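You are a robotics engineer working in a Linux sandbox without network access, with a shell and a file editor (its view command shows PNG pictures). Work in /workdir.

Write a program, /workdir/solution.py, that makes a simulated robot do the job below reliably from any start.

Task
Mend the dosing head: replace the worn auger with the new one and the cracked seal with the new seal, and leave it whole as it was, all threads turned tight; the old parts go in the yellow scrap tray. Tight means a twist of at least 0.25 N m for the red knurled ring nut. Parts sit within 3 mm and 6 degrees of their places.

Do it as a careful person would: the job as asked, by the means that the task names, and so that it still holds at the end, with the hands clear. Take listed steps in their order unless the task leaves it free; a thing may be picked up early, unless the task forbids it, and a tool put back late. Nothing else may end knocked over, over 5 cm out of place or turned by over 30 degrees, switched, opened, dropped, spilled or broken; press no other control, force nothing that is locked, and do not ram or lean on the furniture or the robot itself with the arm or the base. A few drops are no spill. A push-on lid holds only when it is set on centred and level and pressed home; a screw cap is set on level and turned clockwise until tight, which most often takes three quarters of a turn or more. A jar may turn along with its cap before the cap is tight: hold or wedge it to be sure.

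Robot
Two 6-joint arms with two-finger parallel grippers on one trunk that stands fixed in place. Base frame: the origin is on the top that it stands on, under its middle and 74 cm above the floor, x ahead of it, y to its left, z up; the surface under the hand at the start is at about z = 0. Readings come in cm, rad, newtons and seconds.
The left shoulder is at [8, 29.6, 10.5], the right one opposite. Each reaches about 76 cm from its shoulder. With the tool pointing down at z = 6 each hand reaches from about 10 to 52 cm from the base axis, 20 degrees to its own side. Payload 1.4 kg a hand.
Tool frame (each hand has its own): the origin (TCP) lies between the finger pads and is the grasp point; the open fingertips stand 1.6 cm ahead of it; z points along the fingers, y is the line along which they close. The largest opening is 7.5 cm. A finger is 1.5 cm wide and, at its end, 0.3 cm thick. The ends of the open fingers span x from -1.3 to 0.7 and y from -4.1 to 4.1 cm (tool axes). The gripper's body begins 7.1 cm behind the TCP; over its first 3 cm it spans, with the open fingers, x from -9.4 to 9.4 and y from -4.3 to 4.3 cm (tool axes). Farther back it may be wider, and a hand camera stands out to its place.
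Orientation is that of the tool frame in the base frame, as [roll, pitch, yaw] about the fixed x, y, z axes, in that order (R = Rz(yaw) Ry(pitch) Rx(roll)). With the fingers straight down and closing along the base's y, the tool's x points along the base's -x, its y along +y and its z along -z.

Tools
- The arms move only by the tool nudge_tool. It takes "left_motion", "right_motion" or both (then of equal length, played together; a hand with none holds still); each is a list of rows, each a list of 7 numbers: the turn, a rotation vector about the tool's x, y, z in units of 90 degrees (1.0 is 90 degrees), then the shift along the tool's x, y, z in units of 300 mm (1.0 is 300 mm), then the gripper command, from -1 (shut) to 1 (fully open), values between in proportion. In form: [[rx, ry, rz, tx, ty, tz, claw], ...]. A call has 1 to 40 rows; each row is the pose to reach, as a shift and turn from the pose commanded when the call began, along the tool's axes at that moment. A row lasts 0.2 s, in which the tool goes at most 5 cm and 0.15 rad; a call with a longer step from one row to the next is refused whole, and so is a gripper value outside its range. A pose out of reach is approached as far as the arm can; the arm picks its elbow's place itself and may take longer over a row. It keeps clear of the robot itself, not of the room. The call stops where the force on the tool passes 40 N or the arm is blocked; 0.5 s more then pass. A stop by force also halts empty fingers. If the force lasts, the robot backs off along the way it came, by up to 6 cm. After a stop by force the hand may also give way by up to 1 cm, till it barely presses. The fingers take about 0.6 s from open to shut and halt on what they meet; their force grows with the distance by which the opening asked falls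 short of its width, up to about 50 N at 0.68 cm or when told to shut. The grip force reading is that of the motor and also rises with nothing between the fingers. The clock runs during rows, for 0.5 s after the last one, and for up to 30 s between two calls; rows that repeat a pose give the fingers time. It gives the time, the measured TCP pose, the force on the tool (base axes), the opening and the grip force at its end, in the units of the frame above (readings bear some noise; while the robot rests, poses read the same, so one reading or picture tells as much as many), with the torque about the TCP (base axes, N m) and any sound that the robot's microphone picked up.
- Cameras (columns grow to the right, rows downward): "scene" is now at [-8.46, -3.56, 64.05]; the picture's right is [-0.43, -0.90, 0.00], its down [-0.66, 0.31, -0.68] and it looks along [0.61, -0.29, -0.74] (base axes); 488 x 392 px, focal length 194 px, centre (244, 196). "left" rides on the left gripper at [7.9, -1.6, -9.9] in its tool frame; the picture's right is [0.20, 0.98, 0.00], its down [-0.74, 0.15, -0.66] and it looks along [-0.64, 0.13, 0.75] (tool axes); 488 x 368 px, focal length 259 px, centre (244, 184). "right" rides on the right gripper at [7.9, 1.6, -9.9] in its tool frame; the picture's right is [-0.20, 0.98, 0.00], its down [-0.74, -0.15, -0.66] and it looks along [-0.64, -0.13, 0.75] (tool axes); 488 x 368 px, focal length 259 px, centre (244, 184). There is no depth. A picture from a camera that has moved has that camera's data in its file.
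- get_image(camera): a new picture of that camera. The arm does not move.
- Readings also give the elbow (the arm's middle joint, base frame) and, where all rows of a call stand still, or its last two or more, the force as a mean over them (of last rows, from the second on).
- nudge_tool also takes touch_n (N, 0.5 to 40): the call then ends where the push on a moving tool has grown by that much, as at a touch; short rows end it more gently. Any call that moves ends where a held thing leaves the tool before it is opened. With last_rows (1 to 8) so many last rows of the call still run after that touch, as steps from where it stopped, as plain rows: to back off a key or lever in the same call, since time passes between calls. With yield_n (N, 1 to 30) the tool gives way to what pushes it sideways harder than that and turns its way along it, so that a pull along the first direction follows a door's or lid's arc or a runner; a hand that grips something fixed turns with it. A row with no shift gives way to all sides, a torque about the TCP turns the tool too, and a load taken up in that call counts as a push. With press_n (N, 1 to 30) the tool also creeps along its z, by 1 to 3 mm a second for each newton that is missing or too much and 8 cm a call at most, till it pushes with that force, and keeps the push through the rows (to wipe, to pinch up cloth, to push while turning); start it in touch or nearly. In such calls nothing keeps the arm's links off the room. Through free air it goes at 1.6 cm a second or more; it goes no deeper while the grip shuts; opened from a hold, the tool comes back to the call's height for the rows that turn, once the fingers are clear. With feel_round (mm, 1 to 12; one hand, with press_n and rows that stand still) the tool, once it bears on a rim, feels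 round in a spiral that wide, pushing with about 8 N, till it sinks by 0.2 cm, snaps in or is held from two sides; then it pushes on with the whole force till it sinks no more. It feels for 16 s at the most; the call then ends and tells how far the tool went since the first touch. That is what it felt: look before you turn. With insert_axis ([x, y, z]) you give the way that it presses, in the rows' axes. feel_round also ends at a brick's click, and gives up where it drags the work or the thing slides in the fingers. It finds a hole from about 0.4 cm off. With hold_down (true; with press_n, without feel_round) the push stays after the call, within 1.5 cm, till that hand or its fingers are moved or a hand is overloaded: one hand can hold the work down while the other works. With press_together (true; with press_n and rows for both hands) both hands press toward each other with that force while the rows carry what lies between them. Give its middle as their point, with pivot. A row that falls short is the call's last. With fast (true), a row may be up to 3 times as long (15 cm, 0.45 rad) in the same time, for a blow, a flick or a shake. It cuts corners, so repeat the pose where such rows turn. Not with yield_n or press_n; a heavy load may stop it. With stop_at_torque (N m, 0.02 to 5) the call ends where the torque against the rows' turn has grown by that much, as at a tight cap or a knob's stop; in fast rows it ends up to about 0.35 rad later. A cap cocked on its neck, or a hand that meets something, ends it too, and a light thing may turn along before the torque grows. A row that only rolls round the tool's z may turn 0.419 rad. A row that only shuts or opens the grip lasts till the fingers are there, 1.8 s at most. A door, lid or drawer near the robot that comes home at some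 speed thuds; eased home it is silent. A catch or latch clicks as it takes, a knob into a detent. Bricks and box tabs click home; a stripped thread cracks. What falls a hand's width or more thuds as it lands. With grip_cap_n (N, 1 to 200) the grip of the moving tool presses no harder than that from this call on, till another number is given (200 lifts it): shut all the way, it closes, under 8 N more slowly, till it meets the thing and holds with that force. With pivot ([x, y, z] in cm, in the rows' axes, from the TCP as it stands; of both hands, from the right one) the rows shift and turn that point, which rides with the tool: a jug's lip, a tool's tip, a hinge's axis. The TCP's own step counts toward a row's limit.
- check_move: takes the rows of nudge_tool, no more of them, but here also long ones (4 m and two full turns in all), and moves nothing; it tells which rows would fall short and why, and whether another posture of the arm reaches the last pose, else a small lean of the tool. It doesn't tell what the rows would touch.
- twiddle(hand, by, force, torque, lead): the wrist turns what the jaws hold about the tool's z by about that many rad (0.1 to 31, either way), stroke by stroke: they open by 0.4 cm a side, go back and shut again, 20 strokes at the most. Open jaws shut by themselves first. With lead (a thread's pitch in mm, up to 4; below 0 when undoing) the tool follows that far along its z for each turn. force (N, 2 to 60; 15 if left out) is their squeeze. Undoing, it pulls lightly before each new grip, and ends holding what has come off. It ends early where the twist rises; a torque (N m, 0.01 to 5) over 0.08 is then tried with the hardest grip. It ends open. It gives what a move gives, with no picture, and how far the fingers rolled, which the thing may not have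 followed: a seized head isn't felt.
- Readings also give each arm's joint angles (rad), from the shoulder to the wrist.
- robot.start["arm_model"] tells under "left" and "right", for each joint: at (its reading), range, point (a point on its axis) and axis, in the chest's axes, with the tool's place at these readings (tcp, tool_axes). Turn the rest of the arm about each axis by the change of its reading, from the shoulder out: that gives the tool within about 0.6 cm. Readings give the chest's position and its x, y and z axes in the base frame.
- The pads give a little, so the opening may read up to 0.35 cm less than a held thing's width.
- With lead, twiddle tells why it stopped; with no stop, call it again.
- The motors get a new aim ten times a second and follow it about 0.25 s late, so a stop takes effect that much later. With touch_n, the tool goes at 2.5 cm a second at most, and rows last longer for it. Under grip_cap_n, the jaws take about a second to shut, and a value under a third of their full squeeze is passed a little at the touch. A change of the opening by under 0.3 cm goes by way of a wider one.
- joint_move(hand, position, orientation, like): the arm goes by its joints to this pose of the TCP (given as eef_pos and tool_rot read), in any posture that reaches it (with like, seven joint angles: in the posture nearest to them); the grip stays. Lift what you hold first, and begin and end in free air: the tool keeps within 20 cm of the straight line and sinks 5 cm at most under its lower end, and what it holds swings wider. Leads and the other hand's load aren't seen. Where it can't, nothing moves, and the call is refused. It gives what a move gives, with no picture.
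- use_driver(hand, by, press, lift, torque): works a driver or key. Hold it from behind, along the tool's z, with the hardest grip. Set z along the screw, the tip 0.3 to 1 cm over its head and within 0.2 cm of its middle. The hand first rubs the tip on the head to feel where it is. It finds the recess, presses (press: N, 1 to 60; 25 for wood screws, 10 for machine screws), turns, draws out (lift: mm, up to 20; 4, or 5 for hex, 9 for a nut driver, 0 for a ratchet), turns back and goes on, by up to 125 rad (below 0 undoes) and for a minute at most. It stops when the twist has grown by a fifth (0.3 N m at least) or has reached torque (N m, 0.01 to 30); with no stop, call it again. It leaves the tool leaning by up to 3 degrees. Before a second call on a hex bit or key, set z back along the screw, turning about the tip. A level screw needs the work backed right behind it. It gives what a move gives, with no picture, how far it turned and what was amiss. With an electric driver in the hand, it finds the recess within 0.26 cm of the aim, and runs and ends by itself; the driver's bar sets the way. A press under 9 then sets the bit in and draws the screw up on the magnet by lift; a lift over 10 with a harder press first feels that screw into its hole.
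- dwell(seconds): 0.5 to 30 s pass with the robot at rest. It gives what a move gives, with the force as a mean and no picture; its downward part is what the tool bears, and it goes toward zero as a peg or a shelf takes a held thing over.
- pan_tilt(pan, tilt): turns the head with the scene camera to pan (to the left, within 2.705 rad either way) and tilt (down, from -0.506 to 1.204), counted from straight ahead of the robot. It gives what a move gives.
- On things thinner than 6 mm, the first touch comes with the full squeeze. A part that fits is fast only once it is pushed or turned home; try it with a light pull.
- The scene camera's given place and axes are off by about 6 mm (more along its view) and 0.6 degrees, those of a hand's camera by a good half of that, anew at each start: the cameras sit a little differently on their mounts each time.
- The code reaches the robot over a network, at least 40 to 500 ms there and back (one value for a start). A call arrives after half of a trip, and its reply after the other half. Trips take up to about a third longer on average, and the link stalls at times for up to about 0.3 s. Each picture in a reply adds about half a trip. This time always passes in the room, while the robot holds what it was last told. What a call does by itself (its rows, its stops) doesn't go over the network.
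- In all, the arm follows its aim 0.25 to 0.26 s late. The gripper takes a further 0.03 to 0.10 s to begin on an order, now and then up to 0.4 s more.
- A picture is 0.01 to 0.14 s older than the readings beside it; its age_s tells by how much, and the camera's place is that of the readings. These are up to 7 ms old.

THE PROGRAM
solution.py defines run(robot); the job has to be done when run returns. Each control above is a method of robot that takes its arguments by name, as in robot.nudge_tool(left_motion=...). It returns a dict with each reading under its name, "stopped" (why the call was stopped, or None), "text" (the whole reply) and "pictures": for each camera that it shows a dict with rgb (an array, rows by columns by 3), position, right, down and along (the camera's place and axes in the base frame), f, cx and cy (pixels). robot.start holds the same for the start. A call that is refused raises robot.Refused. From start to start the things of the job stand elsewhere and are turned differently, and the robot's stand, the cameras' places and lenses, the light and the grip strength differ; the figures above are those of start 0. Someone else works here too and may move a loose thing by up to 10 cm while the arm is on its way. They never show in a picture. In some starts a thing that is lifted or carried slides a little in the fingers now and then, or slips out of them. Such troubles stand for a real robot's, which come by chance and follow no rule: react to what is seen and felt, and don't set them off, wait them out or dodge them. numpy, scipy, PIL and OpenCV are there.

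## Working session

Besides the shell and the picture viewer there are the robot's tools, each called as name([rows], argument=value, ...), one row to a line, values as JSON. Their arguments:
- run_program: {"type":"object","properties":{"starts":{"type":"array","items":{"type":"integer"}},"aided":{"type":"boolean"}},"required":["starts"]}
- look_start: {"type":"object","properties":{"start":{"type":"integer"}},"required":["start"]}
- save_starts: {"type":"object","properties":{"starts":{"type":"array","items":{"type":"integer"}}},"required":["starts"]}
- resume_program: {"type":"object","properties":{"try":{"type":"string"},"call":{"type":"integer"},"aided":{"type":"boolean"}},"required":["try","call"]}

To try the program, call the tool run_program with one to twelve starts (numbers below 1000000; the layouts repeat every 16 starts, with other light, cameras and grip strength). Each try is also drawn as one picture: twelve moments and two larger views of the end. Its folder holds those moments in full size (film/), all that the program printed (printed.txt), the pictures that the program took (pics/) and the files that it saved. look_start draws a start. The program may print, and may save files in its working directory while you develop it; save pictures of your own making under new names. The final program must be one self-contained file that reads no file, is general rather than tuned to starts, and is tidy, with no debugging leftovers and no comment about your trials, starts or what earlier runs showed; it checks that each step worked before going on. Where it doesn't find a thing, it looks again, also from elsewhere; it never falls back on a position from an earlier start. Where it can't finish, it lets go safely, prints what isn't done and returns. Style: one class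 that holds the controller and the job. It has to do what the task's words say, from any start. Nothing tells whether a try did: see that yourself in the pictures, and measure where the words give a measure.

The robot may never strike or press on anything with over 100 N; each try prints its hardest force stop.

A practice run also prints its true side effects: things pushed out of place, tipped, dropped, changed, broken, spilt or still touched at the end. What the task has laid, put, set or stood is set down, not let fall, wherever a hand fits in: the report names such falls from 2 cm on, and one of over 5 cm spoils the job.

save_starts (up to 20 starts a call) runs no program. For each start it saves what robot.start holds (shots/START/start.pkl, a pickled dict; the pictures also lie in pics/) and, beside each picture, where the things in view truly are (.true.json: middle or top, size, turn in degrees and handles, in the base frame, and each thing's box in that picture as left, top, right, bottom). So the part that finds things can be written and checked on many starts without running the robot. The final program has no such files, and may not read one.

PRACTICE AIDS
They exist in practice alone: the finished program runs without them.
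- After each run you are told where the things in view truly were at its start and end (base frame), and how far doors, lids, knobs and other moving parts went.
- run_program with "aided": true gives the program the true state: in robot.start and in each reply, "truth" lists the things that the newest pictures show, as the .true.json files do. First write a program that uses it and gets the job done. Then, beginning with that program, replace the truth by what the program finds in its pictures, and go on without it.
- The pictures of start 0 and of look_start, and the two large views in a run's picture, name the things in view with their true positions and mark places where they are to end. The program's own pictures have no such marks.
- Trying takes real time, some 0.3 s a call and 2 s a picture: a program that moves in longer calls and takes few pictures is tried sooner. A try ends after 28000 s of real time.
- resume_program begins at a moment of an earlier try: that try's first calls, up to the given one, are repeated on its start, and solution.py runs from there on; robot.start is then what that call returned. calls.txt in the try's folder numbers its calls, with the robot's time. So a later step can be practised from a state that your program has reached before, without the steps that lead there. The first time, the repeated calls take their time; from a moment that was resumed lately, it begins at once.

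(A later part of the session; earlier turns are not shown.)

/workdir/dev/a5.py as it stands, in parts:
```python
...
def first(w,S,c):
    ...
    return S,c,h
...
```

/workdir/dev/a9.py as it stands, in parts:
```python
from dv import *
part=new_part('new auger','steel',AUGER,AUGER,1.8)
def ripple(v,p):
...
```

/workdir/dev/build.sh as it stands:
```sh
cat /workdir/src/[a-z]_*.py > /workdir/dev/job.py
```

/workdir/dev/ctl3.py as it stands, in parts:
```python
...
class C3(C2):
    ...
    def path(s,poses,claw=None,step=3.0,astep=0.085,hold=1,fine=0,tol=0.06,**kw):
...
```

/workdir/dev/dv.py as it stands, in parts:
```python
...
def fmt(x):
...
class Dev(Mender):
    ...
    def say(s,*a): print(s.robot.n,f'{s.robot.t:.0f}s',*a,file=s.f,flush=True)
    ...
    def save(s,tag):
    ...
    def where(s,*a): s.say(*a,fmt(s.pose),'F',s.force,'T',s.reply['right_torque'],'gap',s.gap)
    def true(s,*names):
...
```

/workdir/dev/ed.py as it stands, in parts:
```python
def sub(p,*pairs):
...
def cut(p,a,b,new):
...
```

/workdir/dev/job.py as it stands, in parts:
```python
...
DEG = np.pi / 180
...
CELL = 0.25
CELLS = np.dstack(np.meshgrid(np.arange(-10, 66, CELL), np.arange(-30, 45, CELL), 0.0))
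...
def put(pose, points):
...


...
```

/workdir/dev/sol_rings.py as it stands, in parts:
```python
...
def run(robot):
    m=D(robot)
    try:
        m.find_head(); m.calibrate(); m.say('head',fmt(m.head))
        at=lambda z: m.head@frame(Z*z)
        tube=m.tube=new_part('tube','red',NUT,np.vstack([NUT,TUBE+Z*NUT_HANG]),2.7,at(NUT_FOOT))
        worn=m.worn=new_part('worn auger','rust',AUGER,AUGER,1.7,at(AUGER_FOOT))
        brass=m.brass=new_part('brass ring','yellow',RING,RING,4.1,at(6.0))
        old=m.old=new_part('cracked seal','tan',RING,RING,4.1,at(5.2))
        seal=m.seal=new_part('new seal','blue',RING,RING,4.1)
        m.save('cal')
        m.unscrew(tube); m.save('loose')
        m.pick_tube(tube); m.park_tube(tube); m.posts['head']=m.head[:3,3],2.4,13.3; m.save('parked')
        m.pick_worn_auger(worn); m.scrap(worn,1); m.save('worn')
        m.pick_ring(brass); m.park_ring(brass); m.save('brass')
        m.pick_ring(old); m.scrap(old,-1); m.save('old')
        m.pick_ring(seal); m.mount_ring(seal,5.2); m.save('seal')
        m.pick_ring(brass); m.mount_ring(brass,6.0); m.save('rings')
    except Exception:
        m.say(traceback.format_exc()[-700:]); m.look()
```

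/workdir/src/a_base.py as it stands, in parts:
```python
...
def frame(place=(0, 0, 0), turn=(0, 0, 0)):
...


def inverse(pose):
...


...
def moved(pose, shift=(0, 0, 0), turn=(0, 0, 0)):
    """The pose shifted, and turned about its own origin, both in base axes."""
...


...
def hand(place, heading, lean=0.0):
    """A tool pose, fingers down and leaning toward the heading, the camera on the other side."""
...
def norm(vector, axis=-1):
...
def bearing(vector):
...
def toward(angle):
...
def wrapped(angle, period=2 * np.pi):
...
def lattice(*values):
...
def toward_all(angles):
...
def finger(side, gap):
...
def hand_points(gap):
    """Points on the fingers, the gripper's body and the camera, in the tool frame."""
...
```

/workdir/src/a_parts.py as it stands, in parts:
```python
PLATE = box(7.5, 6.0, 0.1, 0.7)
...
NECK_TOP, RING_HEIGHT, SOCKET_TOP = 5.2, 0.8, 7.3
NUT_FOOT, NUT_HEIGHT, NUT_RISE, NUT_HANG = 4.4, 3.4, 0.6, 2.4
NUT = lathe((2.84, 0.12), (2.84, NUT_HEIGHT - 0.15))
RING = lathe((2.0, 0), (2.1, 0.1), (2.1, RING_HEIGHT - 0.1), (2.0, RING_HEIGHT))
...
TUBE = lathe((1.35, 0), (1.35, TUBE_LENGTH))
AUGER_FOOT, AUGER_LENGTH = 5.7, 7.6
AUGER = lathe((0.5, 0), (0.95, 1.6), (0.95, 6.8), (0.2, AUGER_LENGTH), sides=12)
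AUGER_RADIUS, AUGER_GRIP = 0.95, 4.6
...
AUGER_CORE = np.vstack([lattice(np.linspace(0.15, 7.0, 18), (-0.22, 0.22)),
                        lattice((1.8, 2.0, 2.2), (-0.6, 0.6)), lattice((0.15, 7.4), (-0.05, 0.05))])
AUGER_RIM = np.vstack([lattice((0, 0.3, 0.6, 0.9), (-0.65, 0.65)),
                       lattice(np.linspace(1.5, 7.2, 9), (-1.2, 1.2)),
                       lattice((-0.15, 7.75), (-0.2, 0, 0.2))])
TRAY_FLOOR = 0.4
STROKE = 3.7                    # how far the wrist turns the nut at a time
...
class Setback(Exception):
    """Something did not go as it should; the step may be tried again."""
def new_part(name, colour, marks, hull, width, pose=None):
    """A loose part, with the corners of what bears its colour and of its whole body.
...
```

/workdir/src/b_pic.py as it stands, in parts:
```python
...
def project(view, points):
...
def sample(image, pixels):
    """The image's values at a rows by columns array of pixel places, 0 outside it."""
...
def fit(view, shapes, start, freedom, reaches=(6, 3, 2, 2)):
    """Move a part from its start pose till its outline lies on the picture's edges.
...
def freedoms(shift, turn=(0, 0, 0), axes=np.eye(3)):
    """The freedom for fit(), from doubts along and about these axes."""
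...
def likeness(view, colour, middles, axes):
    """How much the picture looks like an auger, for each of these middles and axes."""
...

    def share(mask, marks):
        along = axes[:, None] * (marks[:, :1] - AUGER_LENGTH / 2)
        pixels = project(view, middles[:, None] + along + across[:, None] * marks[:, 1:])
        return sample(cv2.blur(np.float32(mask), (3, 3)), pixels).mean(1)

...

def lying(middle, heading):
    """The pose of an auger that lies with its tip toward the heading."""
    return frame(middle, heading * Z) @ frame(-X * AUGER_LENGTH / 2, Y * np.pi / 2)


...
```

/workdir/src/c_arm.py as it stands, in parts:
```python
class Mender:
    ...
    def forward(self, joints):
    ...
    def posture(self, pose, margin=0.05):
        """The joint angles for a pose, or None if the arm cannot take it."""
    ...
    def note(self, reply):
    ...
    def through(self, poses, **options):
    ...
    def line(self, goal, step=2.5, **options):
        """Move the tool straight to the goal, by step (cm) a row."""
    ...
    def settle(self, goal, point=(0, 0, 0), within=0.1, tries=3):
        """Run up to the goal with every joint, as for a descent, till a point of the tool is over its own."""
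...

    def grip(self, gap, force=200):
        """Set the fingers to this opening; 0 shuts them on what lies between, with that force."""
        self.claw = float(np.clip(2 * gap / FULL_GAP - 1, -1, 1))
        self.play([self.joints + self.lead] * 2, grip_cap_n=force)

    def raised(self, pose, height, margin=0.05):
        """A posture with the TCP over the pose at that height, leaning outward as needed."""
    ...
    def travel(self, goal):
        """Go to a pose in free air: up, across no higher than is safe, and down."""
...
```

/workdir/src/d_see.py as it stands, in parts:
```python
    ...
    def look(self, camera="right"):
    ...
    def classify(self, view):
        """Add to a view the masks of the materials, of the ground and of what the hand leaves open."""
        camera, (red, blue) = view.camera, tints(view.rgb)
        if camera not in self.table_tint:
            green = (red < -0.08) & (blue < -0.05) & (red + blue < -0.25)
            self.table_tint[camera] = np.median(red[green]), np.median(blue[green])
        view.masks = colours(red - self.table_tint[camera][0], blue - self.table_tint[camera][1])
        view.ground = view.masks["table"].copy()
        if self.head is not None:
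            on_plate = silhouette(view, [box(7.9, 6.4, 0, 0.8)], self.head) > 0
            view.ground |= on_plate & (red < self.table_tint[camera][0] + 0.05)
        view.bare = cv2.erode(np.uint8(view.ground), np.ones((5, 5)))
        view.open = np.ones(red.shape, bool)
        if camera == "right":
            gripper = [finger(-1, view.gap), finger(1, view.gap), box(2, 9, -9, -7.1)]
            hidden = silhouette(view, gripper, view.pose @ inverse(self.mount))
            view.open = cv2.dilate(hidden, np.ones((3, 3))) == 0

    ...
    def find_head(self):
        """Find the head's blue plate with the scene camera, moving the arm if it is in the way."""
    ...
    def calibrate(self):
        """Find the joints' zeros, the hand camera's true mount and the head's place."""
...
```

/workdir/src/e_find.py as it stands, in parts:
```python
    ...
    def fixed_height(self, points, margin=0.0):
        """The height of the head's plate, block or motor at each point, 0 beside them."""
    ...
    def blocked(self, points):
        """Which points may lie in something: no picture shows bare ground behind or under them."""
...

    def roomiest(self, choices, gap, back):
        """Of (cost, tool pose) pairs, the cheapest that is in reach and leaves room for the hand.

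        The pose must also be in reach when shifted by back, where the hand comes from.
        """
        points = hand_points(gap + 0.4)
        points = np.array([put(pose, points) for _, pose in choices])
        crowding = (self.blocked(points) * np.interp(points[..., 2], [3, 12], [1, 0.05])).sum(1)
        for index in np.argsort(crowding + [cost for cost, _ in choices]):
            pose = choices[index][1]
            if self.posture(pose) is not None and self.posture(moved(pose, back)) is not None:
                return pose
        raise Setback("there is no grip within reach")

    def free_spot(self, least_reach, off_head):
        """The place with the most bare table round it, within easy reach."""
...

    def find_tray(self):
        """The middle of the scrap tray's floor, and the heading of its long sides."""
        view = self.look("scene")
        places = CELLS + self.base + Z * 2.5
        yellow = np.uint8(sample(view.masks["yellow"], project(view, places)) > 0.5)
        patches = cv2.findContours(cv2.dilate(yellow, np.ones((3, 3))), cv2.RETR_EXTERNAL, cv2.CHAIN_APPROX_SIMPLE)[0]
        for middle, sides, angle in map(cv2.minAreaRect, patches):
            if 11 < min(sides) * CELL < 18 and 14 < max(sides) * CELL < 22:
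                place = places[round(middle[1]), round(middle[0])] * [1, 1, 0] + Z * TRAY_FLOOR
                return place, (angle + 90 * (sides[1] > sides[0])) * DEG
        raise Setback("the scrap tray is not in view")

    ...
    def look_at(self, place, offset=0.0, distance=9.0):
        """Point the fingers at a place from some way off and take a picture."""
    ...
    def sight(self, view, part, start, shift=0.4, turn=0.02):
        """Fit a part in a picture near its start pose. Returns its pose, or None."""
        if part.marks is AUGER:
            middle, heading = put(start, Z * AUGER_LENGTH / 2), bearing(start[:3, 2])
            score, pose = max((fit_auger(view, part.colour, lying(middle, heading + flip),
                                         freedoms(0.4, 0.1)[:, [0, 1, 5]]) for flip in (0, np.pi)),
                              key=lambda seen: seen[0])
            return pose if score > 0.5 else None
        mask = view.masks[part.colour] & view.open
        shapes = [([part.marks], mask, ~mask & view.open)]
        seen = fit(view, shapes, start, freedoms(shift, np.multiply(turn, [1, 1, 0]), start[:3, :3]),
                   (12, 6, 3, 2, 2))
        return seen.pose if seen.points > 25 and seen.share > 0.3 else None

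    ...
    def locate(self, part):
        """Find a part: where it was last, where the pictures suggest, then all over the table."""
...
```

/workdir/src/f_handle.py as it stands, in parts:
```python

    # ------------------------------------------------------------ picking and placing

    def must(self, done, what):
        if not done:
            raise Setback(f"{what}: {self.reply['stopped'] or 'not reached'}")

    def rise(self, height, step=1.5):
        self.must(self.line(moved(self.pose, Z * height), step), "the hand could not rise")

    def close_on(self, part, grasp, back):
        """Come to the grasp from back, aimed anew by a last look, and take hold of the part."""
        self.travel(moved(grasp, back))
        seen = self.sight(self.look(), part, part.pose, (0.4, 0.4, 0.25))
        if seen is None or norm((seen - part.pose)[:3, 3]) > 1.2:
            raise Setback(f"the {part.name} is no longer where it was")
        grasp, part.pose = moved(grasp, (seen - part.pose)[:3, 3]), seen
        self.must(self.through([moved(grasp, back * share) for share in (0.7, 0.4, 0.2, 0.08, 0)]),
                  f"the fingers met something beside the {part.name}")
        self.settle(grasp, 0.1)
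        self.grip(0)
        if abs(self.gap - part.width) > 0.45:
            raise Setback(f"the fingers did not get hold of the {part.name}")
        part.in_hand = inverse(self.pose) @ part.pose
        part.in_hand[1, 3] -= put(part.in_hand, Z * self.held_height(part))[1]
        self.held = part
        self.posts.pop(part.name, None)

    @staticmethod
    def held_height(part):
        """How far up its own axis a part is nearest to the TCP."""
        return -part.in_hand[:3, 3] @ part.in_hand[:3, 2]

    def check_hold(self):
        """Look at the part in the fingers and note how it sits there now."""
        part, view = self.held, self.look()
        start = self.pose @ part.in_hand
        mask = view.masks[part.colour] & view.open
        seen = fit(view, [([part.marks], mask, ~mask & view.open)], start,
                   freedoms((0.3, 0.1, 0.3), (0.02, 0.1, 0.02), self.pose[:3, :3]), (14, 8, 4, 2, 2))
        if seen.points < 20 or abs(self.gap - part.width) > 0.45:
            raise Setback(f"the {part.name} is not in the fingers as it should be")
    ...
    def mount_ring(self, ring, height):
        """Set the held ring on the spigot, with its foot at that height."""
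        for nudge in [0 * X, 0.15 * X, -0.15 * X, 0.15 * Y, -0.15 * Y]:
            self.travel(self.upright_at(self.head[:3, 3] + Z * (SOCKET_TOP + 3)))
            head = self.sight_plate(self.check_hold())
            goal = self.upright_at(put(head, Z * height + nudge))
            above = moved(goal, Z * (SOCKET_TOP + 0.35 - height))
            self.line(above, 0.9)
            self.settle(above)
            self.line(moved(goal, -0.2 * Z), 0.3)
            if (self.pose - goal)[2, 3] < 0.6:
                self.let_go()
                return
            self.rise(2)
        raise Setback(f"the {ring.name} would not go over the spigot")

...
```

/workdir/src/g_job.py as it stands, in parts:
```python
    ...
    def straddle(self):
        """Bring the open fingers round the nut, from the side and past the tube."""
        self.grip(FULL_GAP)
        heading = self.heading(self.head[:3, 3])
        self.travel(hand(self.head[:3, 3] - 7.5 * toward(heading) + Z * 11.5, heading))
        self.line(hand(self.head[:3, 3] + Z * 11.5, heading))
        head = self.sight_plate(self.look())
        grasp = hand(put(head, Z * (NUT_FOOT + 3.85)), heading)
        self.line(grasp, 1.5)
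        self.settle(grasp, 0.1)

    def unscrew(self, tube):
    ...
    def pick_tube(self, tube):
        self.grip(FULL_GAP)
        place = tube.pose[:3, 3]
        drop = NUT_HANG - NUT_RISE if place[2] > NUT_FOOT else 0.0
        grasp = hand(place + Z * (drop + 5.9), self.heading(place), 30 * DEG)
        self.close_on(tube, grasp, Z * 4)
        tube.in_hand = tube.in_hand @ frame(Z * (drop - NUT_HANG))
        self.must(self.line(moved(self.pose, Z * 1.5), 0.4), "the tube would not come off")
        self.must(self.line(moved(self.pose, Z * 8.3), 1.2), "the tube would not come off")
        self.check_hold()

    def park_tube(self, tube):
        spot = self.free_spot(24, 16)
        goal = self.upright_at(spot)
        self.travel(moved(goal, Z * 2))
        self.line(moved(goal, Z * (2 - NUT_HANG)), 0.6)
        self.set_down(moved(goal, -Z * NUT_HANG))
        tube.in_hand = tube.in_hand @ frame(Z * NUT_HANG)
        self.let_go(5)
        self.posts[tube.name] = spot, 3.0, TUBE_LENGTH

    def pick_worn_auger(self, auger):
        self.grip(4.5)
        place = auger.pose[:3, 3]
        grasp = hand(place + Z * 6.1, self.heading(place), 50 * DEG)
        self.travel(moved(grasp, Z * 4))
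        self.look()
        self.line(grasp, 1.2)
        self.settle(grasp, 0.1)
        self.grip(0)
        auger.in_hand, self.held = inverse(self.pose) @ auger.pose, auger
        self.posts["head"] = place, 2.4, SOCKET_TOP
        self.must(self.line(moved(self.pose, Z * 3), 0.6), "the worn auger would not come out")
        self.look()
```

View /workdir/pics/z.png

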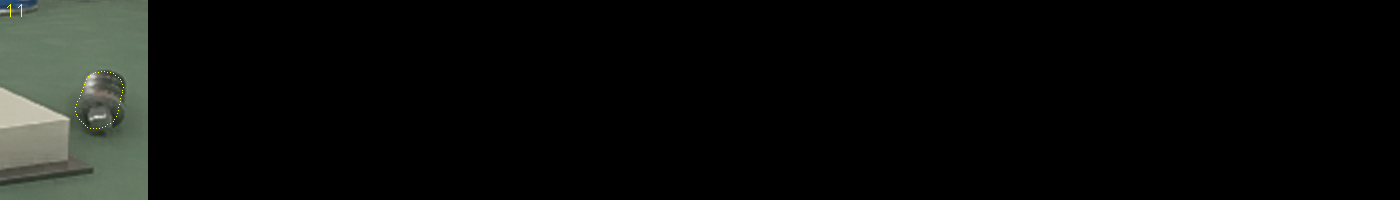

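```bash
cd /workdir/dev; python - <<'E'
from ed import *
sub('a_parts.py','TRAY_FLOOR = 0.4','''AUGER_FLIGHTS = lattice(np.arange(2.2, 7, 0.3), (-0.5, 0, 0.5))
TRAY_FLOOR = 0.4''')
cut('b_pic.py','    def share(mask, marks)','def lying(','''    def values(image, marks):
        along = axes[:, None] * (marks[:, :1] - AUGER_LENGTH / 2)
        pixels = project(view, middles[:, None] + along + across[:, None] * marks[:, 1:])
        return sample(cv2.blur(np.float32(image), (3, 3)), pixels)

    core = values(view.masks[colour] & view.open, AUGER_CORE).mean(1)
    rim = values(view.ground | ~view.open, AUGER_RIM).mean(1)
    light = values(view.light, AUGER_FLIGHTS).reshape(len(middles), -1, 3)
    ripple = np.median(abs(np.diff(light, axis=1)).mean(2), 1)
    return core ** 2 * rim * np.minimum(1, ripple / 0.07)


def fit_auger(view, colour, start, freedom):
    """The likeness and the pose of the auger that suits a picture best; freedom as in fit()."""
    middle, amounts = start @ frame(Z * AUGER_LENGTH / 2), np.zeros(freedom.shape[1])
    for step in (1.2, 0.6, 0.4, 0.25, 0.25):
        trials = amounts + step * lattice(*[range(-2, 3)] * len(amounts))
        shifts, turns = np.split(trials @ freedom.T, 2, axis=1)
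        scores = likeness(view, colour, middle[:3, 3] + shifts,
                          Rotation.from_rotvec(turns).apply(middle[:3, 2].copy()))
        amounts = np.average(trials, 0, np.exp(100 * scores - norm(trials) ** 2 / 2))
    return scores.max(), moved(middle, *np.split(freedom @ amounts, 2)) @ frame(-Z * AUGER_LENGTH / 2)


''')
sub('d_see.py','''        view.open = np.ones(red.shape, bool)
''','''        view.light = np.log(view.rgb.mean(2) + 6)
        view.open = np.ones(red.shape, bool)
''')
cut('e_find.py','    def roomiest(','    def find_tray(','''    def roomiest(self, choices, gap):
        """Of (cost, tool poses) pairs, the cheapest that is in reach and leaves room for the hand."""
        points = hand_points(gap + 0.4)
        points = np.array([np.vstack([put(pose, points) for pose in poses]) for _, poses in choices])
        crowding = (self.blocked(points) * np.interp(points[..., 2], [3, 12], [1, 0.05])).sum(1)
        for index in np.argsort(crowding + [cost for cost, _ in choices]):
            poses = choices[index][1]
            if all(self.posture(moved(pose, Z * up)) is not None for pose in poses for up in (3, 0)):
                return poses[0]
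        raise Setback("there is no grip within reach")

    def free_spots(self, off_head):
        """Places within easy reach that have bare table round them, the best first."""
        places = (CELLS + self.base)[::2, ::2]
        bare = ~self.blocked(places + Z * 0.3) & (self.fixed_height(places) == 0)
        room = cv2.distanceTransform(np.uint8(bare), cv2.DIST_L2, 5)[::3, ::3] * 2 * CELL
        places = places[::3, ::3]
        reach, off = norm(places - self.base), norm(places - self.head[:3, 3])
        good = (reach > 23) & (reach < 42) & (off > off_head) & (room > 3.5)
        if not good.any():
            raise Setback("there is no free place on the table")
        return places[good][np.argsort((0.05 * (reach + off) - np.minimum(room, 7))[good])]

''')
sub('e_find.py','freedoms(0.4, 0.1)[:, [0, 1, 5]]','freedoms((0.5, 0.5, 0.3), 0.12)[:, [0, 1, 2, 5]]')
open('/workdir/src/f_handle.py','w').write('''
    # ------------------------------------------------------------ picking and placing

    def must(self, done, what):
        if not done:
            raise Setback(f"{what} ({self.reply['stopped'] or 'the hand fell short'})")

    def rise(self, height, step=1.5):
        goal = self.raised(self.pose, self.pose[2, 3] + height, 0)
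        self.must(goal is not None and self.line(self.forward(goal), step), "the hand could not rise")

    def descend(self, goal, touch):
        """Go down to the goal, slowly at the end; with touch, on till the hand bears on something."""
        way = [moved(goal, Z * up) for up in (2, 1.2, 0.7, 0.35, 0.15, 0) if goal[2, 3] + up < self.pose[2, 3]]
        if not touch:
            return self.must(self.through(way), "the hand met something on its way down")
        for depth in (0.7, 1.3):
            self.through(way + [moved(goal, -Z * (depth - up)) for up in (0.5, 0.25, 0)])
            way, height = [], (self.pose - goal)[2, 3]
            self.must(not self.reply["stopped"] and height < 0.8, "the hand met something on its way down")
            if height + depth > 0.4:
                return

    def lowest(self, pose, gap):
        return min(put(pose, finger(side, gap))[:, 2].min() for side in (-1, 1))

    def close_on(self, part, grasp, above=3.0, touch=False):
        """Come down to the grasp, aimed anew by a last look, and take hold of the part.

        With touch the fingertips go down to what the part lies on, which tells how it is held.
        """
        self.travel(moved(grasp, Z * above))
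        seen = self.sight(self.look(), part, part.pose, (0.4, 0.4, 0.3))
        middle = part.marks.mean(0) if part.marks is not AUGER else Z * AUGER_LENGTH / 2
        if seen is None or norm(put(seen, middle) - put(part.pose, middle)) > 1.5:
            raise Setback(f"the {part.name} is no longer where it was")
        grasp, part.pose = moved(grasp, put(seen, middle) - put(part.pose, middle)), seen
        self.descend(grasp, touch)
        if touch:
            seen = moved(seen, Z * (self.lowest(self.pose, self.gap) - put(seen, part.hull)[:, 2].min()))
        hold = inverse(self.pose) @ seen
        self.grip(0)
        if abs(self.gap - part.width) > 0.2:
            raise Setback(f"the fingers did not get hold of the {part.name}")
        # The fingers draw the part into their middle plane.
        hold = moved(hold, turn=np.cross(hold[:3, 2], hold[:3, 2] * [1, 0, 1]))
        part.in_hand, self.held = moved(hold, -Y * hold[1, 3]), part
        self.posts.pop(part.name, None)

    def check_hold(self):
        """Look at the part in the fingers and note how it sits there now."""
        part, view = self.held, self.look()
        start = self.pose @ part.in_hand
        if part.marks is AUGER:
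            axes = np.c_[np.cross(self.pose[:3, 1], start[:3, 2]), self.pose[:3, 1], start[:3, 2]]
            score, pose = fit_auger(view, part.colour, start, freedoms((0.08, 0.08, 0.6), 0.02, axes)[:, [0, 1, 2, 4]])
            seen = score > 0.35
        else:
            mask = view.masks[part.colour]
            best = fit(view, [([part.marks], mask, ~mask & view.open)], start,
                       freedoms((0.4, 0.05, 0.08), (0.01, 0.05, 0.01), self.pose[:3, :3]), (14, 8, 4, 2, 2))
            seen, pose = best.points > 20, best.pose
        if not seen or abs(self.gap - part.width) > 0.25:
            raise Setback(f"the {part.name} is not in the fingers as it should be")
        part.in_hand = inverse(self.pose) @ pose
        return view

    def upright_at(self, place, offset=0.0):
        """The tool pose that stands the held part upright at a place."""
        tool = inverse(self.held.in_hand)
        return frame(place, (self.heading(place) + offset - bearing(tool[:3, 1]) + np.pi / 2) * Z) @ tool

    def let_go(self, rise=3.0):
        part, self.held = self.held, None
        part.pose = self.pose @ part.in_hand
        self.grip(part.width + 1.4)
        self.rise(rise)

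    def set_down(self, goal, above=3.0):
        self.travel(moved(goal, Z * above))
        self.descend(goal, touch=True)
        self.let_go()

    def sight_plate(self, view):
        """The head's pose as this picture shows it, or as calibrated if the picture shows too little."""
        seen = fit(view, [([PLATE], view.masks["plate"], view.masks["table"])], self.head,
                   freedoms(0.2, 0.006), (5, 3, 2, 2))
        return seen.pose if seen.points > 40 else self.head

    def on_head(self, part):
        return part.pose is not None and norm((part.pose - self.head)[:2, 3]) < 1.2 and part.pose[2, 2] > 0.9

    def scrap(self, part):
        """Lay the held part in the scrap tray: the auger at its far end, the seal at its near end."""
        middle, length = self.find_tray()
        along = toward(length) * np.sign(toward(length) @ (middle - self.base))
        spot = middle + along * (3 if part.marks is AUGER else -3)
        across = self.heading(spot) + wrapped(length + np.pi / 2 - self.heading(spot), np.pi)
        for heading in (across, self.heading(spot)):
            goal = hand(spot, heading, -10 * DEG if part.marks is AUGER else 0)
            hull = put(goal @ part.in_hand, part.hull)
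            lowest = min(hull[:, 2].min(), self.lowest(goal, 0))
            shift = spot - (hull.min(0) + hull.max(0)) / 2
            goal = moved(goal, [*shift[:2], spot[2] + 0.3 - lowest])
            if self.posture(goal) is not None and self.posture(moved(goal, Z * 5)) is not None:
                break
        self.travel(moved(goal, Z * 5))
        view = self.look()
        round_it = project(view, spot + 3 * toward_all(np.arange(36) * 10 * DEG))[None]
        if sample(view.masks["table"], round_it).sum() > 2:
            self.look_at(self.head[:3, 3] + Z * 9)
            raise Setback("the scrap tray is no longer where it was")
        self.descend(goal, touch=False)
        self.let_go(5)

    # ------------------------------------------------------------ the rings

    def pick_ring(self, ring):
        self.grip(ring.width + 1.6)
        self.locate(ring)
        place, choices, mounted = ring.pose[:3, 3], [], self.on_head(ring)
        for offset, lean in lattice(range(-90, 91, 15), (0, 10, 20, 30)):
            pose = hand(place, self.heading(place) + offset * DEG, lean * DEG) @ frame([-0.15, 0, -1.25])
            pose = moved(pose, Z * (place[2] + 0.35 * mounted - self.lowest(pose, 0)))
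            choices.append((abs(offset) / 100 + lean / 8, [pose]))
        self.close_on(ring, self.roomiest(choices, self.gap), 2.5, touch=not mounted)
        self.rise(3)
        self.check_hold()

    def park_ring(self, ring):
        spot = self.free_spots(11)[0]
        self.set_down(self.upright_at(spot))
        self.posts[ring.name] = spot, 2.5, RING_HEIGHT

    def mount_ring(self, ring, height):
        """Set the held ring on the spigot, with its foot at that height."""
        if ring.in_hand[2, 2] > -np.cos(14 * DEG):
            self.park_ring(ring)
            self.pick_ring(ring)
        self.travel(self.upright_at(self.head[:3, 3] + Z * (SOCKET_TOP + 2.5)))
        goal = self.upright_at(put(self.sight_plate(self.check_hold()), Z * height))
        above = moved(goal, Z * (SOCKET_TOP + 0.4 - height))
        self.descend(above, touch=False)
        self.settle(above, within=0.15)
        self.press(7, feel_round=5)
        if (self.pose - goal)[2, 3] > 0.6:
            self.rise(2)
            raise Setback(f"the {ring.name} would not go over the spigot")
        self.let_go()

    # ------------------------------------------------------------ the augers

    def auger_grip(self, pose, along=AUGER_GRIP, lean=-30, turn=0, tilt=0):
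        """A grip on a lying auger, with the fingertips on the ground; by default one to stand it up."""
        place = put(pose, Z * along)
        tool = hand(place, bearing(pose[:3, 2]) + turn * DEG) @ frame(turn=tilt * DEG * X)
        tool = tool @ frame(turn=-lean * DEG * Y)
        depth = self.lowest(tool, 3.2) - (place[2] - AUGER_RADIUS)
        return tool @ frame(Z * depth / -tool[2, 2])

    def pick_auger(self, auger):
        self.grip(3.2)
        self.locate(auger)
        choices = [(0, [self.auger_grip(auger.pose)])]
        for along, lean, turn, tilt in lattice((2.1, 3, 3.9, 4.8, 5.7), range(-30, 41, 10), (0, 180),
                                               (-16, -8, 0, 8, 16)):
            cost = 1 + abs(along - 3.6) / 4 + abs(lean) / 50 + abs(tilt) / 5
            choices.append((cost, [self.auger_grip(auger.pose, along, lean, turn, tilt)]))
        self.close_on(auger, self.roomiest(choices, self.gap), touch=True)
        self.rise(3)
        self.check_hold()

    def lay_auger(self, auger):
        """Lay the held auger where there is room for a grip that can stand it up."""
        tool, choices = inverse(auger.in_hand), []
        for rank, spot in enumerate(self.free_spots(12)[:60]):
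            for offset in range(-120, 121, 30):
                pose = lying(spot + Z * AUGER_RADIUS, self.heading(spot) + offset * DEG)
                choices.append((rank / 60, [pose @ tool, self.auger_grip(pose)]))
        self.set_down(self.roomiest(choices, 3.2))

    def pull_auger(self, auger):
        """Draw the auger out of its socket."""
        self.grip(4.5)
        place = auger.pose[:3, 3]
        grasp = hand(place + Z * 6.1, self.heading(place), 50 * DEG)
        self.travel(moved(grasp, Z * 4))
        self.descend(grasp, touch=False)
        self.settle(grasp, within=0.2)
        self.grip(0)
        if abs(self.gap - auger.width) > 0.25:
            raise Setback(f"the fingers did not get hold of the {auger.name}")
        auger.in_hand, self.held = inverse(self.pose) @ auger.pose, auger
        self.posts["head"] = place, 2.4, SOCKET_TOP
        self.must(self.line(moved(self.pose, Z * 3), 0.6), f"the {auger.name} would not come out")
''')
sub('c_arm.py','    def grip(self','''    def press(self, force, **options):
        """Bear down with this force."""
        self.note(self.robot.nudge_tool(right_motion=[[0] * 6 + [self.claw]] * 8, press_n=force,
                                        insert_axis=(-self.pose[2, :3]).tolist(), **options))
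        self.lead = np.zeros(6)

    def grip(self''')
cut('g_job.py','    def pick_worn_auger',None,'')
sub('g_job.py','self.close_on(tube, grasp, Z * 4)','self.close_on(tube, grasp, 4)','self.free_spot(24, 16)','self.free_spots(16)[0]',
'''        self.line(moved(goal, Z * (2 - NUT_HANG)), 0.6)
        self.set_down(moved(goal, -Z * NUT_HANG))
''','''        self.line(moved(goal, Z * (1 - NUT_HANG)), 0.6)
        self.descend(moved(goal, -Z * NUT_HANG), touch=True)
''','''        self.line(grasp, 1.5)
        self.settle(grasp, 0.1)
''','''        self.descend(grasp, touch=False)
        self.settle(grasp, within=0.15)
''')
E
sh build.sh; cd ..; cat > solution.py <<'E'
import sys, traceback; sys.path.insert(0, '/workdir/dev')
from dv import *
class D(Dev):
    TRACE=('sight_plate','roomiest')
    def grip(s,gap,force=200):
        super().grip(gap,force)
        if gap==0 and force==200: s.where('grip')
    def press(s,*a,**k):
        s.where('before'); super().press(*a,**k); s.where('pressed'); s.say(s.reply['text'][:300])
    def check_hold(s):
        a=s.held.in_hand; v=super().check_hold(); s.say('hold',fmt(a),'->',fmt(s.held.in_hand)); return v
    def let_go(s,*a):
        s.where('let go'); n=s.held.name; super().let_go(*a); s.look(); s.true(n)
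def run(robot):
    m=D(robot)
    try:
        m.find_head(); m.calibrate(); m.say('head',fmt(m.head))
        at=lambda z: m.head@frame(Z*z)
        tube=m.tube=new_part('tube','red',NUT,np.vstack([NUT,TUBE+Z*NUT_HANG]),2.65,at(NUT_FOOT))
        worn=m.worn=new_part('worn auger','rust',AUGER,AUGER,1.8,at(AUGER_FOOT))
        auger=m.auger=new_part('new auger','steel',AUGER,AUGER,1.8)
        brass=m.brass=new_part('brass ring','yellow',RING,RING,4.04,at(6.0))
        old=m.old=new_part('cracked seal','tan',RING,RING,4.04,at(5.2))
        seal=m.seal=new_part('new seal','blue',RING,RING,4.04)
        m.unscrew(tube)
        m.pick_tube(tube); m.park_tube(tube); m.posts['head']=m.head[:3,3],2.4,13.3
        m.pull_auger(worn); m.scrap(worn)
        m.pick_ring(brass); m.park_ring(brass)
        m.pick_ring(old); m.scrap(old)
        m.pick_ring(seal); m.mount_ring(seal,5.2)
        m.pick_ring(brass); m.mount_ring(brass,6.0); m.save('rings')
        m.pick_auger(auger)
        if abs(auger.in_hand[2,2]+0.5)>0.1 or auger.in_hand[0,2]>0:
            m.lay_auger(auger); m.pick_auger(auger)
        m.save('auger')
        goal=m.upright_at(put(m.head,Z*7.7)); m.travel(moved(goal,Z*3)); m.descend(goal,False); m.settle(goal,auger.in_hand[:3,3],0.08,5)
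        m.look(); m.say('believed centre off head',put(m.pose@auger.in_hand,Z*3.8)-m.head[:3,3],fmt(m.pose@auger.in_hand)); m.true('new auger')
    except Exception:
        m.say(traceback.format_exc()[-700:]); m.look()
E
```

```text
(no output)
```

run_program(starts=[16,26,28,23], aided=true)

```text
start 16: the program ran to its end; ended at 168 s after 88 calls; force stops 0; side effects: none; picture: runs/028_start16/film.png
truly, at the start (base frame, cm): new seal middle [29.8, -34.7, 0.4], turned -44.0 degrees; dosing tube middle [40.7, -27.2, 10.4], turned -45.0 degrees; new auger middle [60.9, -37.2, 0.9], turned 84.0 degrees; red knurled ring nut middle [40.7, -27.2, 6.1], turned -45.0 degrees; yellow scrap tray top [25.8, -11.7, 0.4], turned -45.0 degrees; nail brush middle [46.0, 21.9, 1.7], turned -53.0 degrees; torch middle [33.2, 31.8, 2.2], turned -31.0 degrees; yellow scrap tray middle [25.8, -11.7, 1.8], turned -45.0 degrees; auger holder middle [52.8, -35.2, 1.3], turned -27.0 degrees
truly, at the end (base frame, cm): new seal middle [29.8, -34.7, 0.4], turned -44.0 degrees; brass backing ring middle [38.9, -43.8, 0.4], turned -73.0 degrees; new auger middle [60.9, -37.2, 0.9], turned 84.0 degrees; worn auger middle [28.7, -14.6, 1.4], turned -47.0 degrees; cracked seal middle [40.6, -27.2, 5.6], turned -46.0 degrees; yellow scrap tray top [25.8, -11.7, 0.4], turned -45.0 degrees; nail brush middle [46.0, 21.9, 1.7], turned -53.0 degrees; torch middle [33.2, 31.8, 2.2], turned -31.0 degrees; auger holder middle [52.8, -35.2, 1.3], turned -27.0 degrees; yellow scrap tray middle [25.8, -11.7, 1.8], turned -45.0 degrees; leaflet middle [63.6, -16.9, 13.3], turned -52.0 degrees

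start 26: the program ran to its end; ended at 194 s after 86 calls; force stops 0; side effects: none; picture: runs/028_start26/film.png
truly, at the start (base frame, cm): new seal middle [49.5, -18.1, 0.4], turned 31.0 degrees; dosing tube middle [33.6, -20.2, 10.4], turned -45.0 degrees; new auger middle [53.5, -38.2, 1.0], turned -53.0 degrees; red knurled ring nut middle [33.6, -20.2, 6.1], turned -45.0 degrees; yellow scrap tray top [18.7, -4.6, 0.4], turned -45.0 degrees; nail brush middle [38.9, 29.0, 1.7], turned -53.0 degrees; auger holder middle [49.7, -35.5, 1.3], turned -53.0 degrees; torch middle [26.2, 38.9, 2.2], turned -31.0 degrees; leaflet middle [59.5, -3.2, 13.3], turned -37.0 degrees; yellow scrap tray middle [18.7, -4.6, 1.8], turned -45.0 degrees
truly, at the end (base frame, cm): new seal middle [49.5, -18.1, 0.4], turned 31.0 degrees; brass backing ring middle [25.1, -44.8, 0.4], turned -99.0 degrees; dosing tube middle [30.3, -36.1, 3.6], turned -88.0 degrees; red knurled ring nut middle [30.3, -36.2, 1.7], turned 15.0 degrees; worn auger middle [17.5, -2.5, 1.4], turned -45.0 degrees; cracked seal middle [33.6, -20.2, 5.6], turned -43.0 degrees; yellow scrap tray top [18.7, -4.6, 0.4], turned -45.0 degrees; nail brush middle [38.9, 29.0, 1.7], turned -53.0 degrees; torch middle [26.2, 38.9, 2.2], turned -31.0 degrees; auger holder middle [49.7, -35.5, 1.3], turned -53.0 degrees; leaflet middle [59.5, -3.2, 13.3], turned -37.0 degrees; yellow scrap tray middle [18.7, -4.6, 1.8], turned -45.0 degrees

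start 28: the program ran to its end; ended at 166 s after 88 calls; force stops 0; side effects: none; picture: runs/028_start28/film.png
truly, at the start (base frame, cm): new seal middle [48.1, -41.9, 0.4], turned 60.0 degrees; dosing tube middle [33.6, -20.2, 10.4], turned -45.0 degrees; new auger middle [31.5, -26.0, 1.8], turned -145.0 degrees; red knurled ring nut middle [33.6, -20.2, 6.1], turned -45.0 degrees; yellow scrap tray top [18.7, -4.6, 0.4], turned -45.0 degrees; nail brush middle [38.9, 29.0, 1.7], turned -53.0 degrees; auger holder middle [49.5, -28.3, 1.3], turned -45.0 degrees; torch middle [26.2, 38.9, 2.2], turned -31.0 degrees; leaflet middle [60.9, -6.5, 13.3], turned -49.0 degrees; yellow scrap tray middle [18.7, -4.6, 1.8], turned -45.0 degrees
truly, at the end (base frame, cm): new seal middle [48.1, -41.9, 0.4], turned 60.0 degrees; brass backing ring middle [39.3, -35.1, 0.4], turned -73.0 degrees; dosing tube middle [29.6, -37.0, 3.6], turned -75.0 degrees; new auger middle [31.5, -26.0, 1.8], turned -145.0 degrees; red knurled ring nut middle [29.5, -37.0, 1.7], turned 12.0 degrees; worn auger middle [15.9, -3.1, 1.3], turned -43.0 degrees; cracked seal middle [33.6, -20.2, 5.6], turned -45.0 degrees; yellow scrap tray top [18.7, -4.6, 0.4], turned -45.0 degrees; nail brush middle [38.9, 29.0, 1.7], turned -53.0 degrees; auger holder middle [49.5, -28.3, 1.3], turned -45.0 degrees; torch middle [26.2, 38.9, 2.2], turned -31.0 degrees; yellow scrap tray middle [18.7, -4.6, 1.8], turned -45.0 degrees; leaflet middle [60.9, -6.5, 13.3], turned -49.0 degrees

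start 23: the program ran to its end; ended at 164 s after 88 calls; force stops 0; side effects: none; picture: runs/028_start23/film.png
truly, at the start (base frame, cm): new seal middle [44.6, -15.1, 0.4], turned 55.0 degrees; dosing tube middle [33.6, -20.2, 10.4], turned -45.0 degrees; new auger middle [39.9, -42.6, 1.0], turned 118.0 degrees; red knurled ring nut middle [33.6, -20.2, 6.1], turned -45.0 degrees; yellow scrap tray top [18.7, -4.6, 0.4], turned -45.0 degrees; nail brush middle [38.9, 29.0, 1.7], turned -53.0 degrees; auger holder middle [49.5, -28.3, 1.3], turned -45.0 degrees; torch middle [26.2, 38.9, 2.2], turned -31.0 degrees; leaflet middle [54.9, -2.8, 13.3], turned -44.0 degrees; yellow scrap tray middle [18.7, -4.6, 1.8], turned -45.0 degrees
truly, at the end (base frame, cm): new seal middle [44.6, -15.1, 0.4], turned 55.0 degrees; brass backing ring middle [39.5, -34.7, 0.4], turned -73.0 degrees; dosing tube middle [29.5, -36.1, 3.6], turned -84.0 degrees; new auger middle [39.9, -42.6, 1.0], turned 118.0 degrees; red knurled ring nut middle [29.5, -36.1, 1.7], turned 66.0 degrees; worn auger middle [15.3, -3.0, 1.4], turned -46.0 degrees; cracked seal middle [33.6, -20.2, 5.6], turned -46.0 degrees; yellow scrap tray top [18.7, -4.6, 0.4], turned -45.0 degrees; auger holder middle [49.5, -28.3, 1.3], turned -45.0 degrees; nail brush middle [38.9, 29.0, 1.7], turned -53.0 degrees; torch middle [26.2, 38.9, 2.2], turned -31.0 degrees; leaflet middle [54.9, -2.8, 13.3], turned -44.0 degrees; yellow scrap tray middle [18.7, -4.6, 1.8], turned -45.0 degrees
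```

```bash
cd /workdir; for d in runs/028*; do echo $d; tail -22 $d/dev.txt | cut -c1-200; done
```

```text
runs/028_start16
62 122s     T dosing tube [26.1, -45.3, 3.6] -99.0 0
66 131s grip <39.93 -27.18 11.87|z 0.77 0.06 -0.64|x@-175> F [-0.8   0.27  1.59] T [0.02, 0.11, 0.0] gap 1.8
71 141s let go <29.73 -12.84 4.54|z -0.12 -0.12 -0.99|x@-135> F [-0.4  0.   3.6] T [-0.13, 0.08, 0.02] gap 1.8
74 145s     T worn auger [28.7, -14.6, 1.4] -47.0 90
77 150s roomiest 5.69 -> <39.85 -27.23 8.33|z 0.00 0.00 -1.00|x@-175>
81 156s grip <39.91 -27.10 8.48|z 0.01 -0.00 -1.00|x@-175> F [ 0.41 -0.55  3.27] T [0.08, 0.07, -0.02] gap 4.09
83 157s hold <0.35 0.00 1.95|z 0.01 -0.00 -1.00|x@-130> -> <0.28 -0.01 1.99|z 0.03 0.00 -1.00|x@-130>
85 163s let go <38.35 -43.65 2.49|z -0.03 0.01 -1.00|x@158> F [ 2.3 -1.5 11.9] T [-0.03, 0.07, -0.04] gap 4.09
87 168s 
  File "solution.py", line 13, in let_go
    s.where('let go'); n=s.held.name; super().let_go(*a); s.look(); s.true(n)
                                      ~~~~~~~~~~~~~~^^^^
  File "/workdir/dev/job.py", line 925, in let_go
    self.rise(rise)
    ~~~~~~~~~^^^^^^
  File "/workdir/dev/job.py", line 858, in rise
    self.must(goal is not None and self.line(self.forward(goal), step), "the hand could not rise")
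    ~~~~~~~~~^^^^^^^^^^^^^^^^^^^^^^^^^^^^^^^^^^^^^^^^^^^^^^^^^^^^^^^^^^^^^^^^^^^^^^^^^^^^^^^^^^^^^
  File "/workdir/dev/job.py", line 854, in must
    raise Setback(f"{what} ({self.reply['stopped'] or 'the hand fell short'})")
job.Setback: the hand could not rise (the hand fell short)

runs/028_start23
62 122s     T dosing tube [29.5, -36.1, 3.6] -84.0 0
66 130s grip <33.80 -19.93 11.82|z 0.72 0.26 -0.64|x@-160> F [-0.2  -0.25  2.05] T [-0.03, 0.04, 0.05] gap 1.8
71 140s let go <17.62 -1.59 4.51|z -0.11 -0.12 -0.99|x@-135> F [1.2 0.9 4.5] T [-0.13, 0.05, -0.03] gap 1.8
74 144s     T worn auger [15.3, -3.0, 1.4] -46.0 90
77 148s roomiest 5.60 -> <33.77 -20.21 8.13|z 0.00 0.00 -1.00|x@-161>
81 153s grip <33.85 -19.89 8.45|z 0.01 0.01 -1.00|x@-160> F [-0.36  0.02  2.04] T [0.06, -0.03, 0.01] gap 4.08
83 155s hold <0.34 0.00 2.13|z 0.01 0.00 -1.00|x@-116> -> <0.29 -0.00 2.18|z 0.03 0.00 -1.00|x@-116>
85 161s let go <39.92 -34.37 2.49|z -0.02 0.01 -1.00|x@173> F [-0.1 -0.4  8.3] T [-0.01, -0.13, 0.01] gap 4.08
87 164s 
  File "solution.py", line 13, in let_go
    s.where('let go'); n=s.held.name; super().let_go(*a); s.look(); s.true(n)
                                      ~~~~~~~~~~~~~~^^^^
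  File "/workdir/dev/job.py", line 925, in let_go
    self.rise(rise)
    ~~~~~~~~~^^^^^^
  File "/workdir/dev/job.py", line 858, in rise
    self.must(goal is not None and self.line(self.forward(goal), step), "the hand could not rise")
    ~~~~~~~~~^^^^^^^^^^^^^^^^^^^^^^^^^^^^^^^^^^^^^^^^^^^^^^^^^^^^^^^^^^^^^^^^^^^^^^^^^^^^^^^^^^^^^
  File "/workdir/dev/job.py", line 854, in must
    raise Setback(f"{what} ({self.reply['stopped'] or 'the hand fell short'})")
job.Setback: the hand could not rise (the hand fell short)

runs/028_start26
63 148s     T dosing tube [30.3, -36.1, 3.6] -88.0 0
67 158s grip <33.45 -20.21 11.63|z 0.72 0.25 -0.65|x@-160> F [-0.42 -0.12  1.48] T [-0.05, 0.06, 0.04] gap 1.79
72 169s let go <19.11 -1.33 4.38|z -0.12 -0.13 -0.98|x@-135> F [1.5 2.3 5.7] T [-0.15, 0.09, 0.07] gap 1.79
75 173s     T worn auger [17.5, -2.5, 1.4] -45.0 90
78 178s roomiest 5.70 -> <33.20 -20.50 8.32|z 0.00 0.00 -1.00|x@-161>
82 185s grip <33.12 -20.14 8.55|z 0.01 0.01 -1.00|x@-161> F [-0.1  -0.84  2.67] T [0.01, -0.03, -0.03] gap 3.97
84 187s hold <0.11 0.00 2.17|z 0.01 0.00 -1.00|x@-116> -> <0.06 -0.00 2.19|z 0.02 0.00 -1.00|x@-116>
85 193s STOP [ 24.49 -45.26   5.13] [ 0.31 -0.1   1.13] stopped in row 19 (right hand): the held thing left the tool; the commanded pose is now the measured one
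85 193s eback (most recent call last):
  File "solution.py", line 28, in run
    m.pick_ring(brass); m.park_ring(brass)
                        ~~~~~~~~~~~^^^^^^^
  File "/workdir/dev/job.py", line 980, in park_ring
    self.set_down(self.upright_at(spot))
    ~~~~~~~~~~~~~^^^^^^^^^^^^^^^^^^^^^^^
  File "/workdir/dev/job.py", line 928, in set_down
    self.travel(moved(goal, Z * above))
    ~~~~~~~~~~~^^^^^^^^^^^^^^^^^^^^^^^^
  File "/workdir/dev/job.py", line 551, in travel
    raise Setback(f"the arm was stopped on its way: {self.reply['stopped']}")
job.Setback: the arm was stopped on its way: stopped in row 19 (right hand): the held thing left the tool; the commanded pose is now the measured one

runs/028_start28
62 123s     T dosing tube [29.6, -37.0, 3.6] -75.0 0
66 132s grip <33.77 -20.68 11.76|z 0.73 0.24 -0.64|x@-160> F [-0.36  0.72  1.41] T [-0.03, 0.08, -0.04] gap 1.79
71 142s let go <18.15 -1.88 4.52|z -0.10 -0.12 -0.99|x@-135> F [1.2 1.9 5.2] T [-0.18, 0.08, -0.02] gap 1.79
74 145s     T worn auger [15.9, -3.1, 1.3] -43.0 90
77 149s roomiest 5.68 -> <33.76 -20.91 8.00|z 0.00 0.00 -1.00|x@-162>
81 155s grip <34.12 -20.52 8.42|z 0.02 0.01 -1.00|x@-162> F [0.51 0.02 3.12] T [-0.04, -0.01, 0.02] gap 4.02
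83 157s hold <0.59 0.00 2.09|z -0.01 -0.00 -1.00|x@-117> -> <0.47 -0.05 2.16|z -0.08 -0.00 -1.00|x@-117>
85 163s let go <39.70 -35.87 2.38|z 0.08 -0.01 -1.00|x@170> F [1.3 0.6 9.6] T [-0.14, 0.21, 0.01] gap 4.02
87 166s 
  File "solution.py", line 13, in let_go
    s.where('let go'); n=s.held.name; super().let_go(*a); s.look(); s.true(n)
                                      ~~~~~~~~~~~~~~^^^^
  File "/workdir/dev/job.py", line 925, in let_go
    self.rise(rise)
    ~~~~~~~~~^^^^^^
  File "/workdir/dev/job.py", line 858, in rise
    self.must(goal is not None and self.line(self.forward(goal), step), "the hand could not rise")
    ~~~~~~~~~^^^^^^^^^^^^^^^^^^^^^^^^^^^^^^^^^^^^^^^^^^^^^^^^^^^^^^^^^^^^^^^^^^^^^^^^^^^^^^^^^^^^^
  File "/workdir/dev/job.py", line 854, in must
    raise Setback(f"{what} ({self.reply['stopped'] or 'the hand fell short'})")
job.Setback: the hand could not rise (the hand fell short)
```

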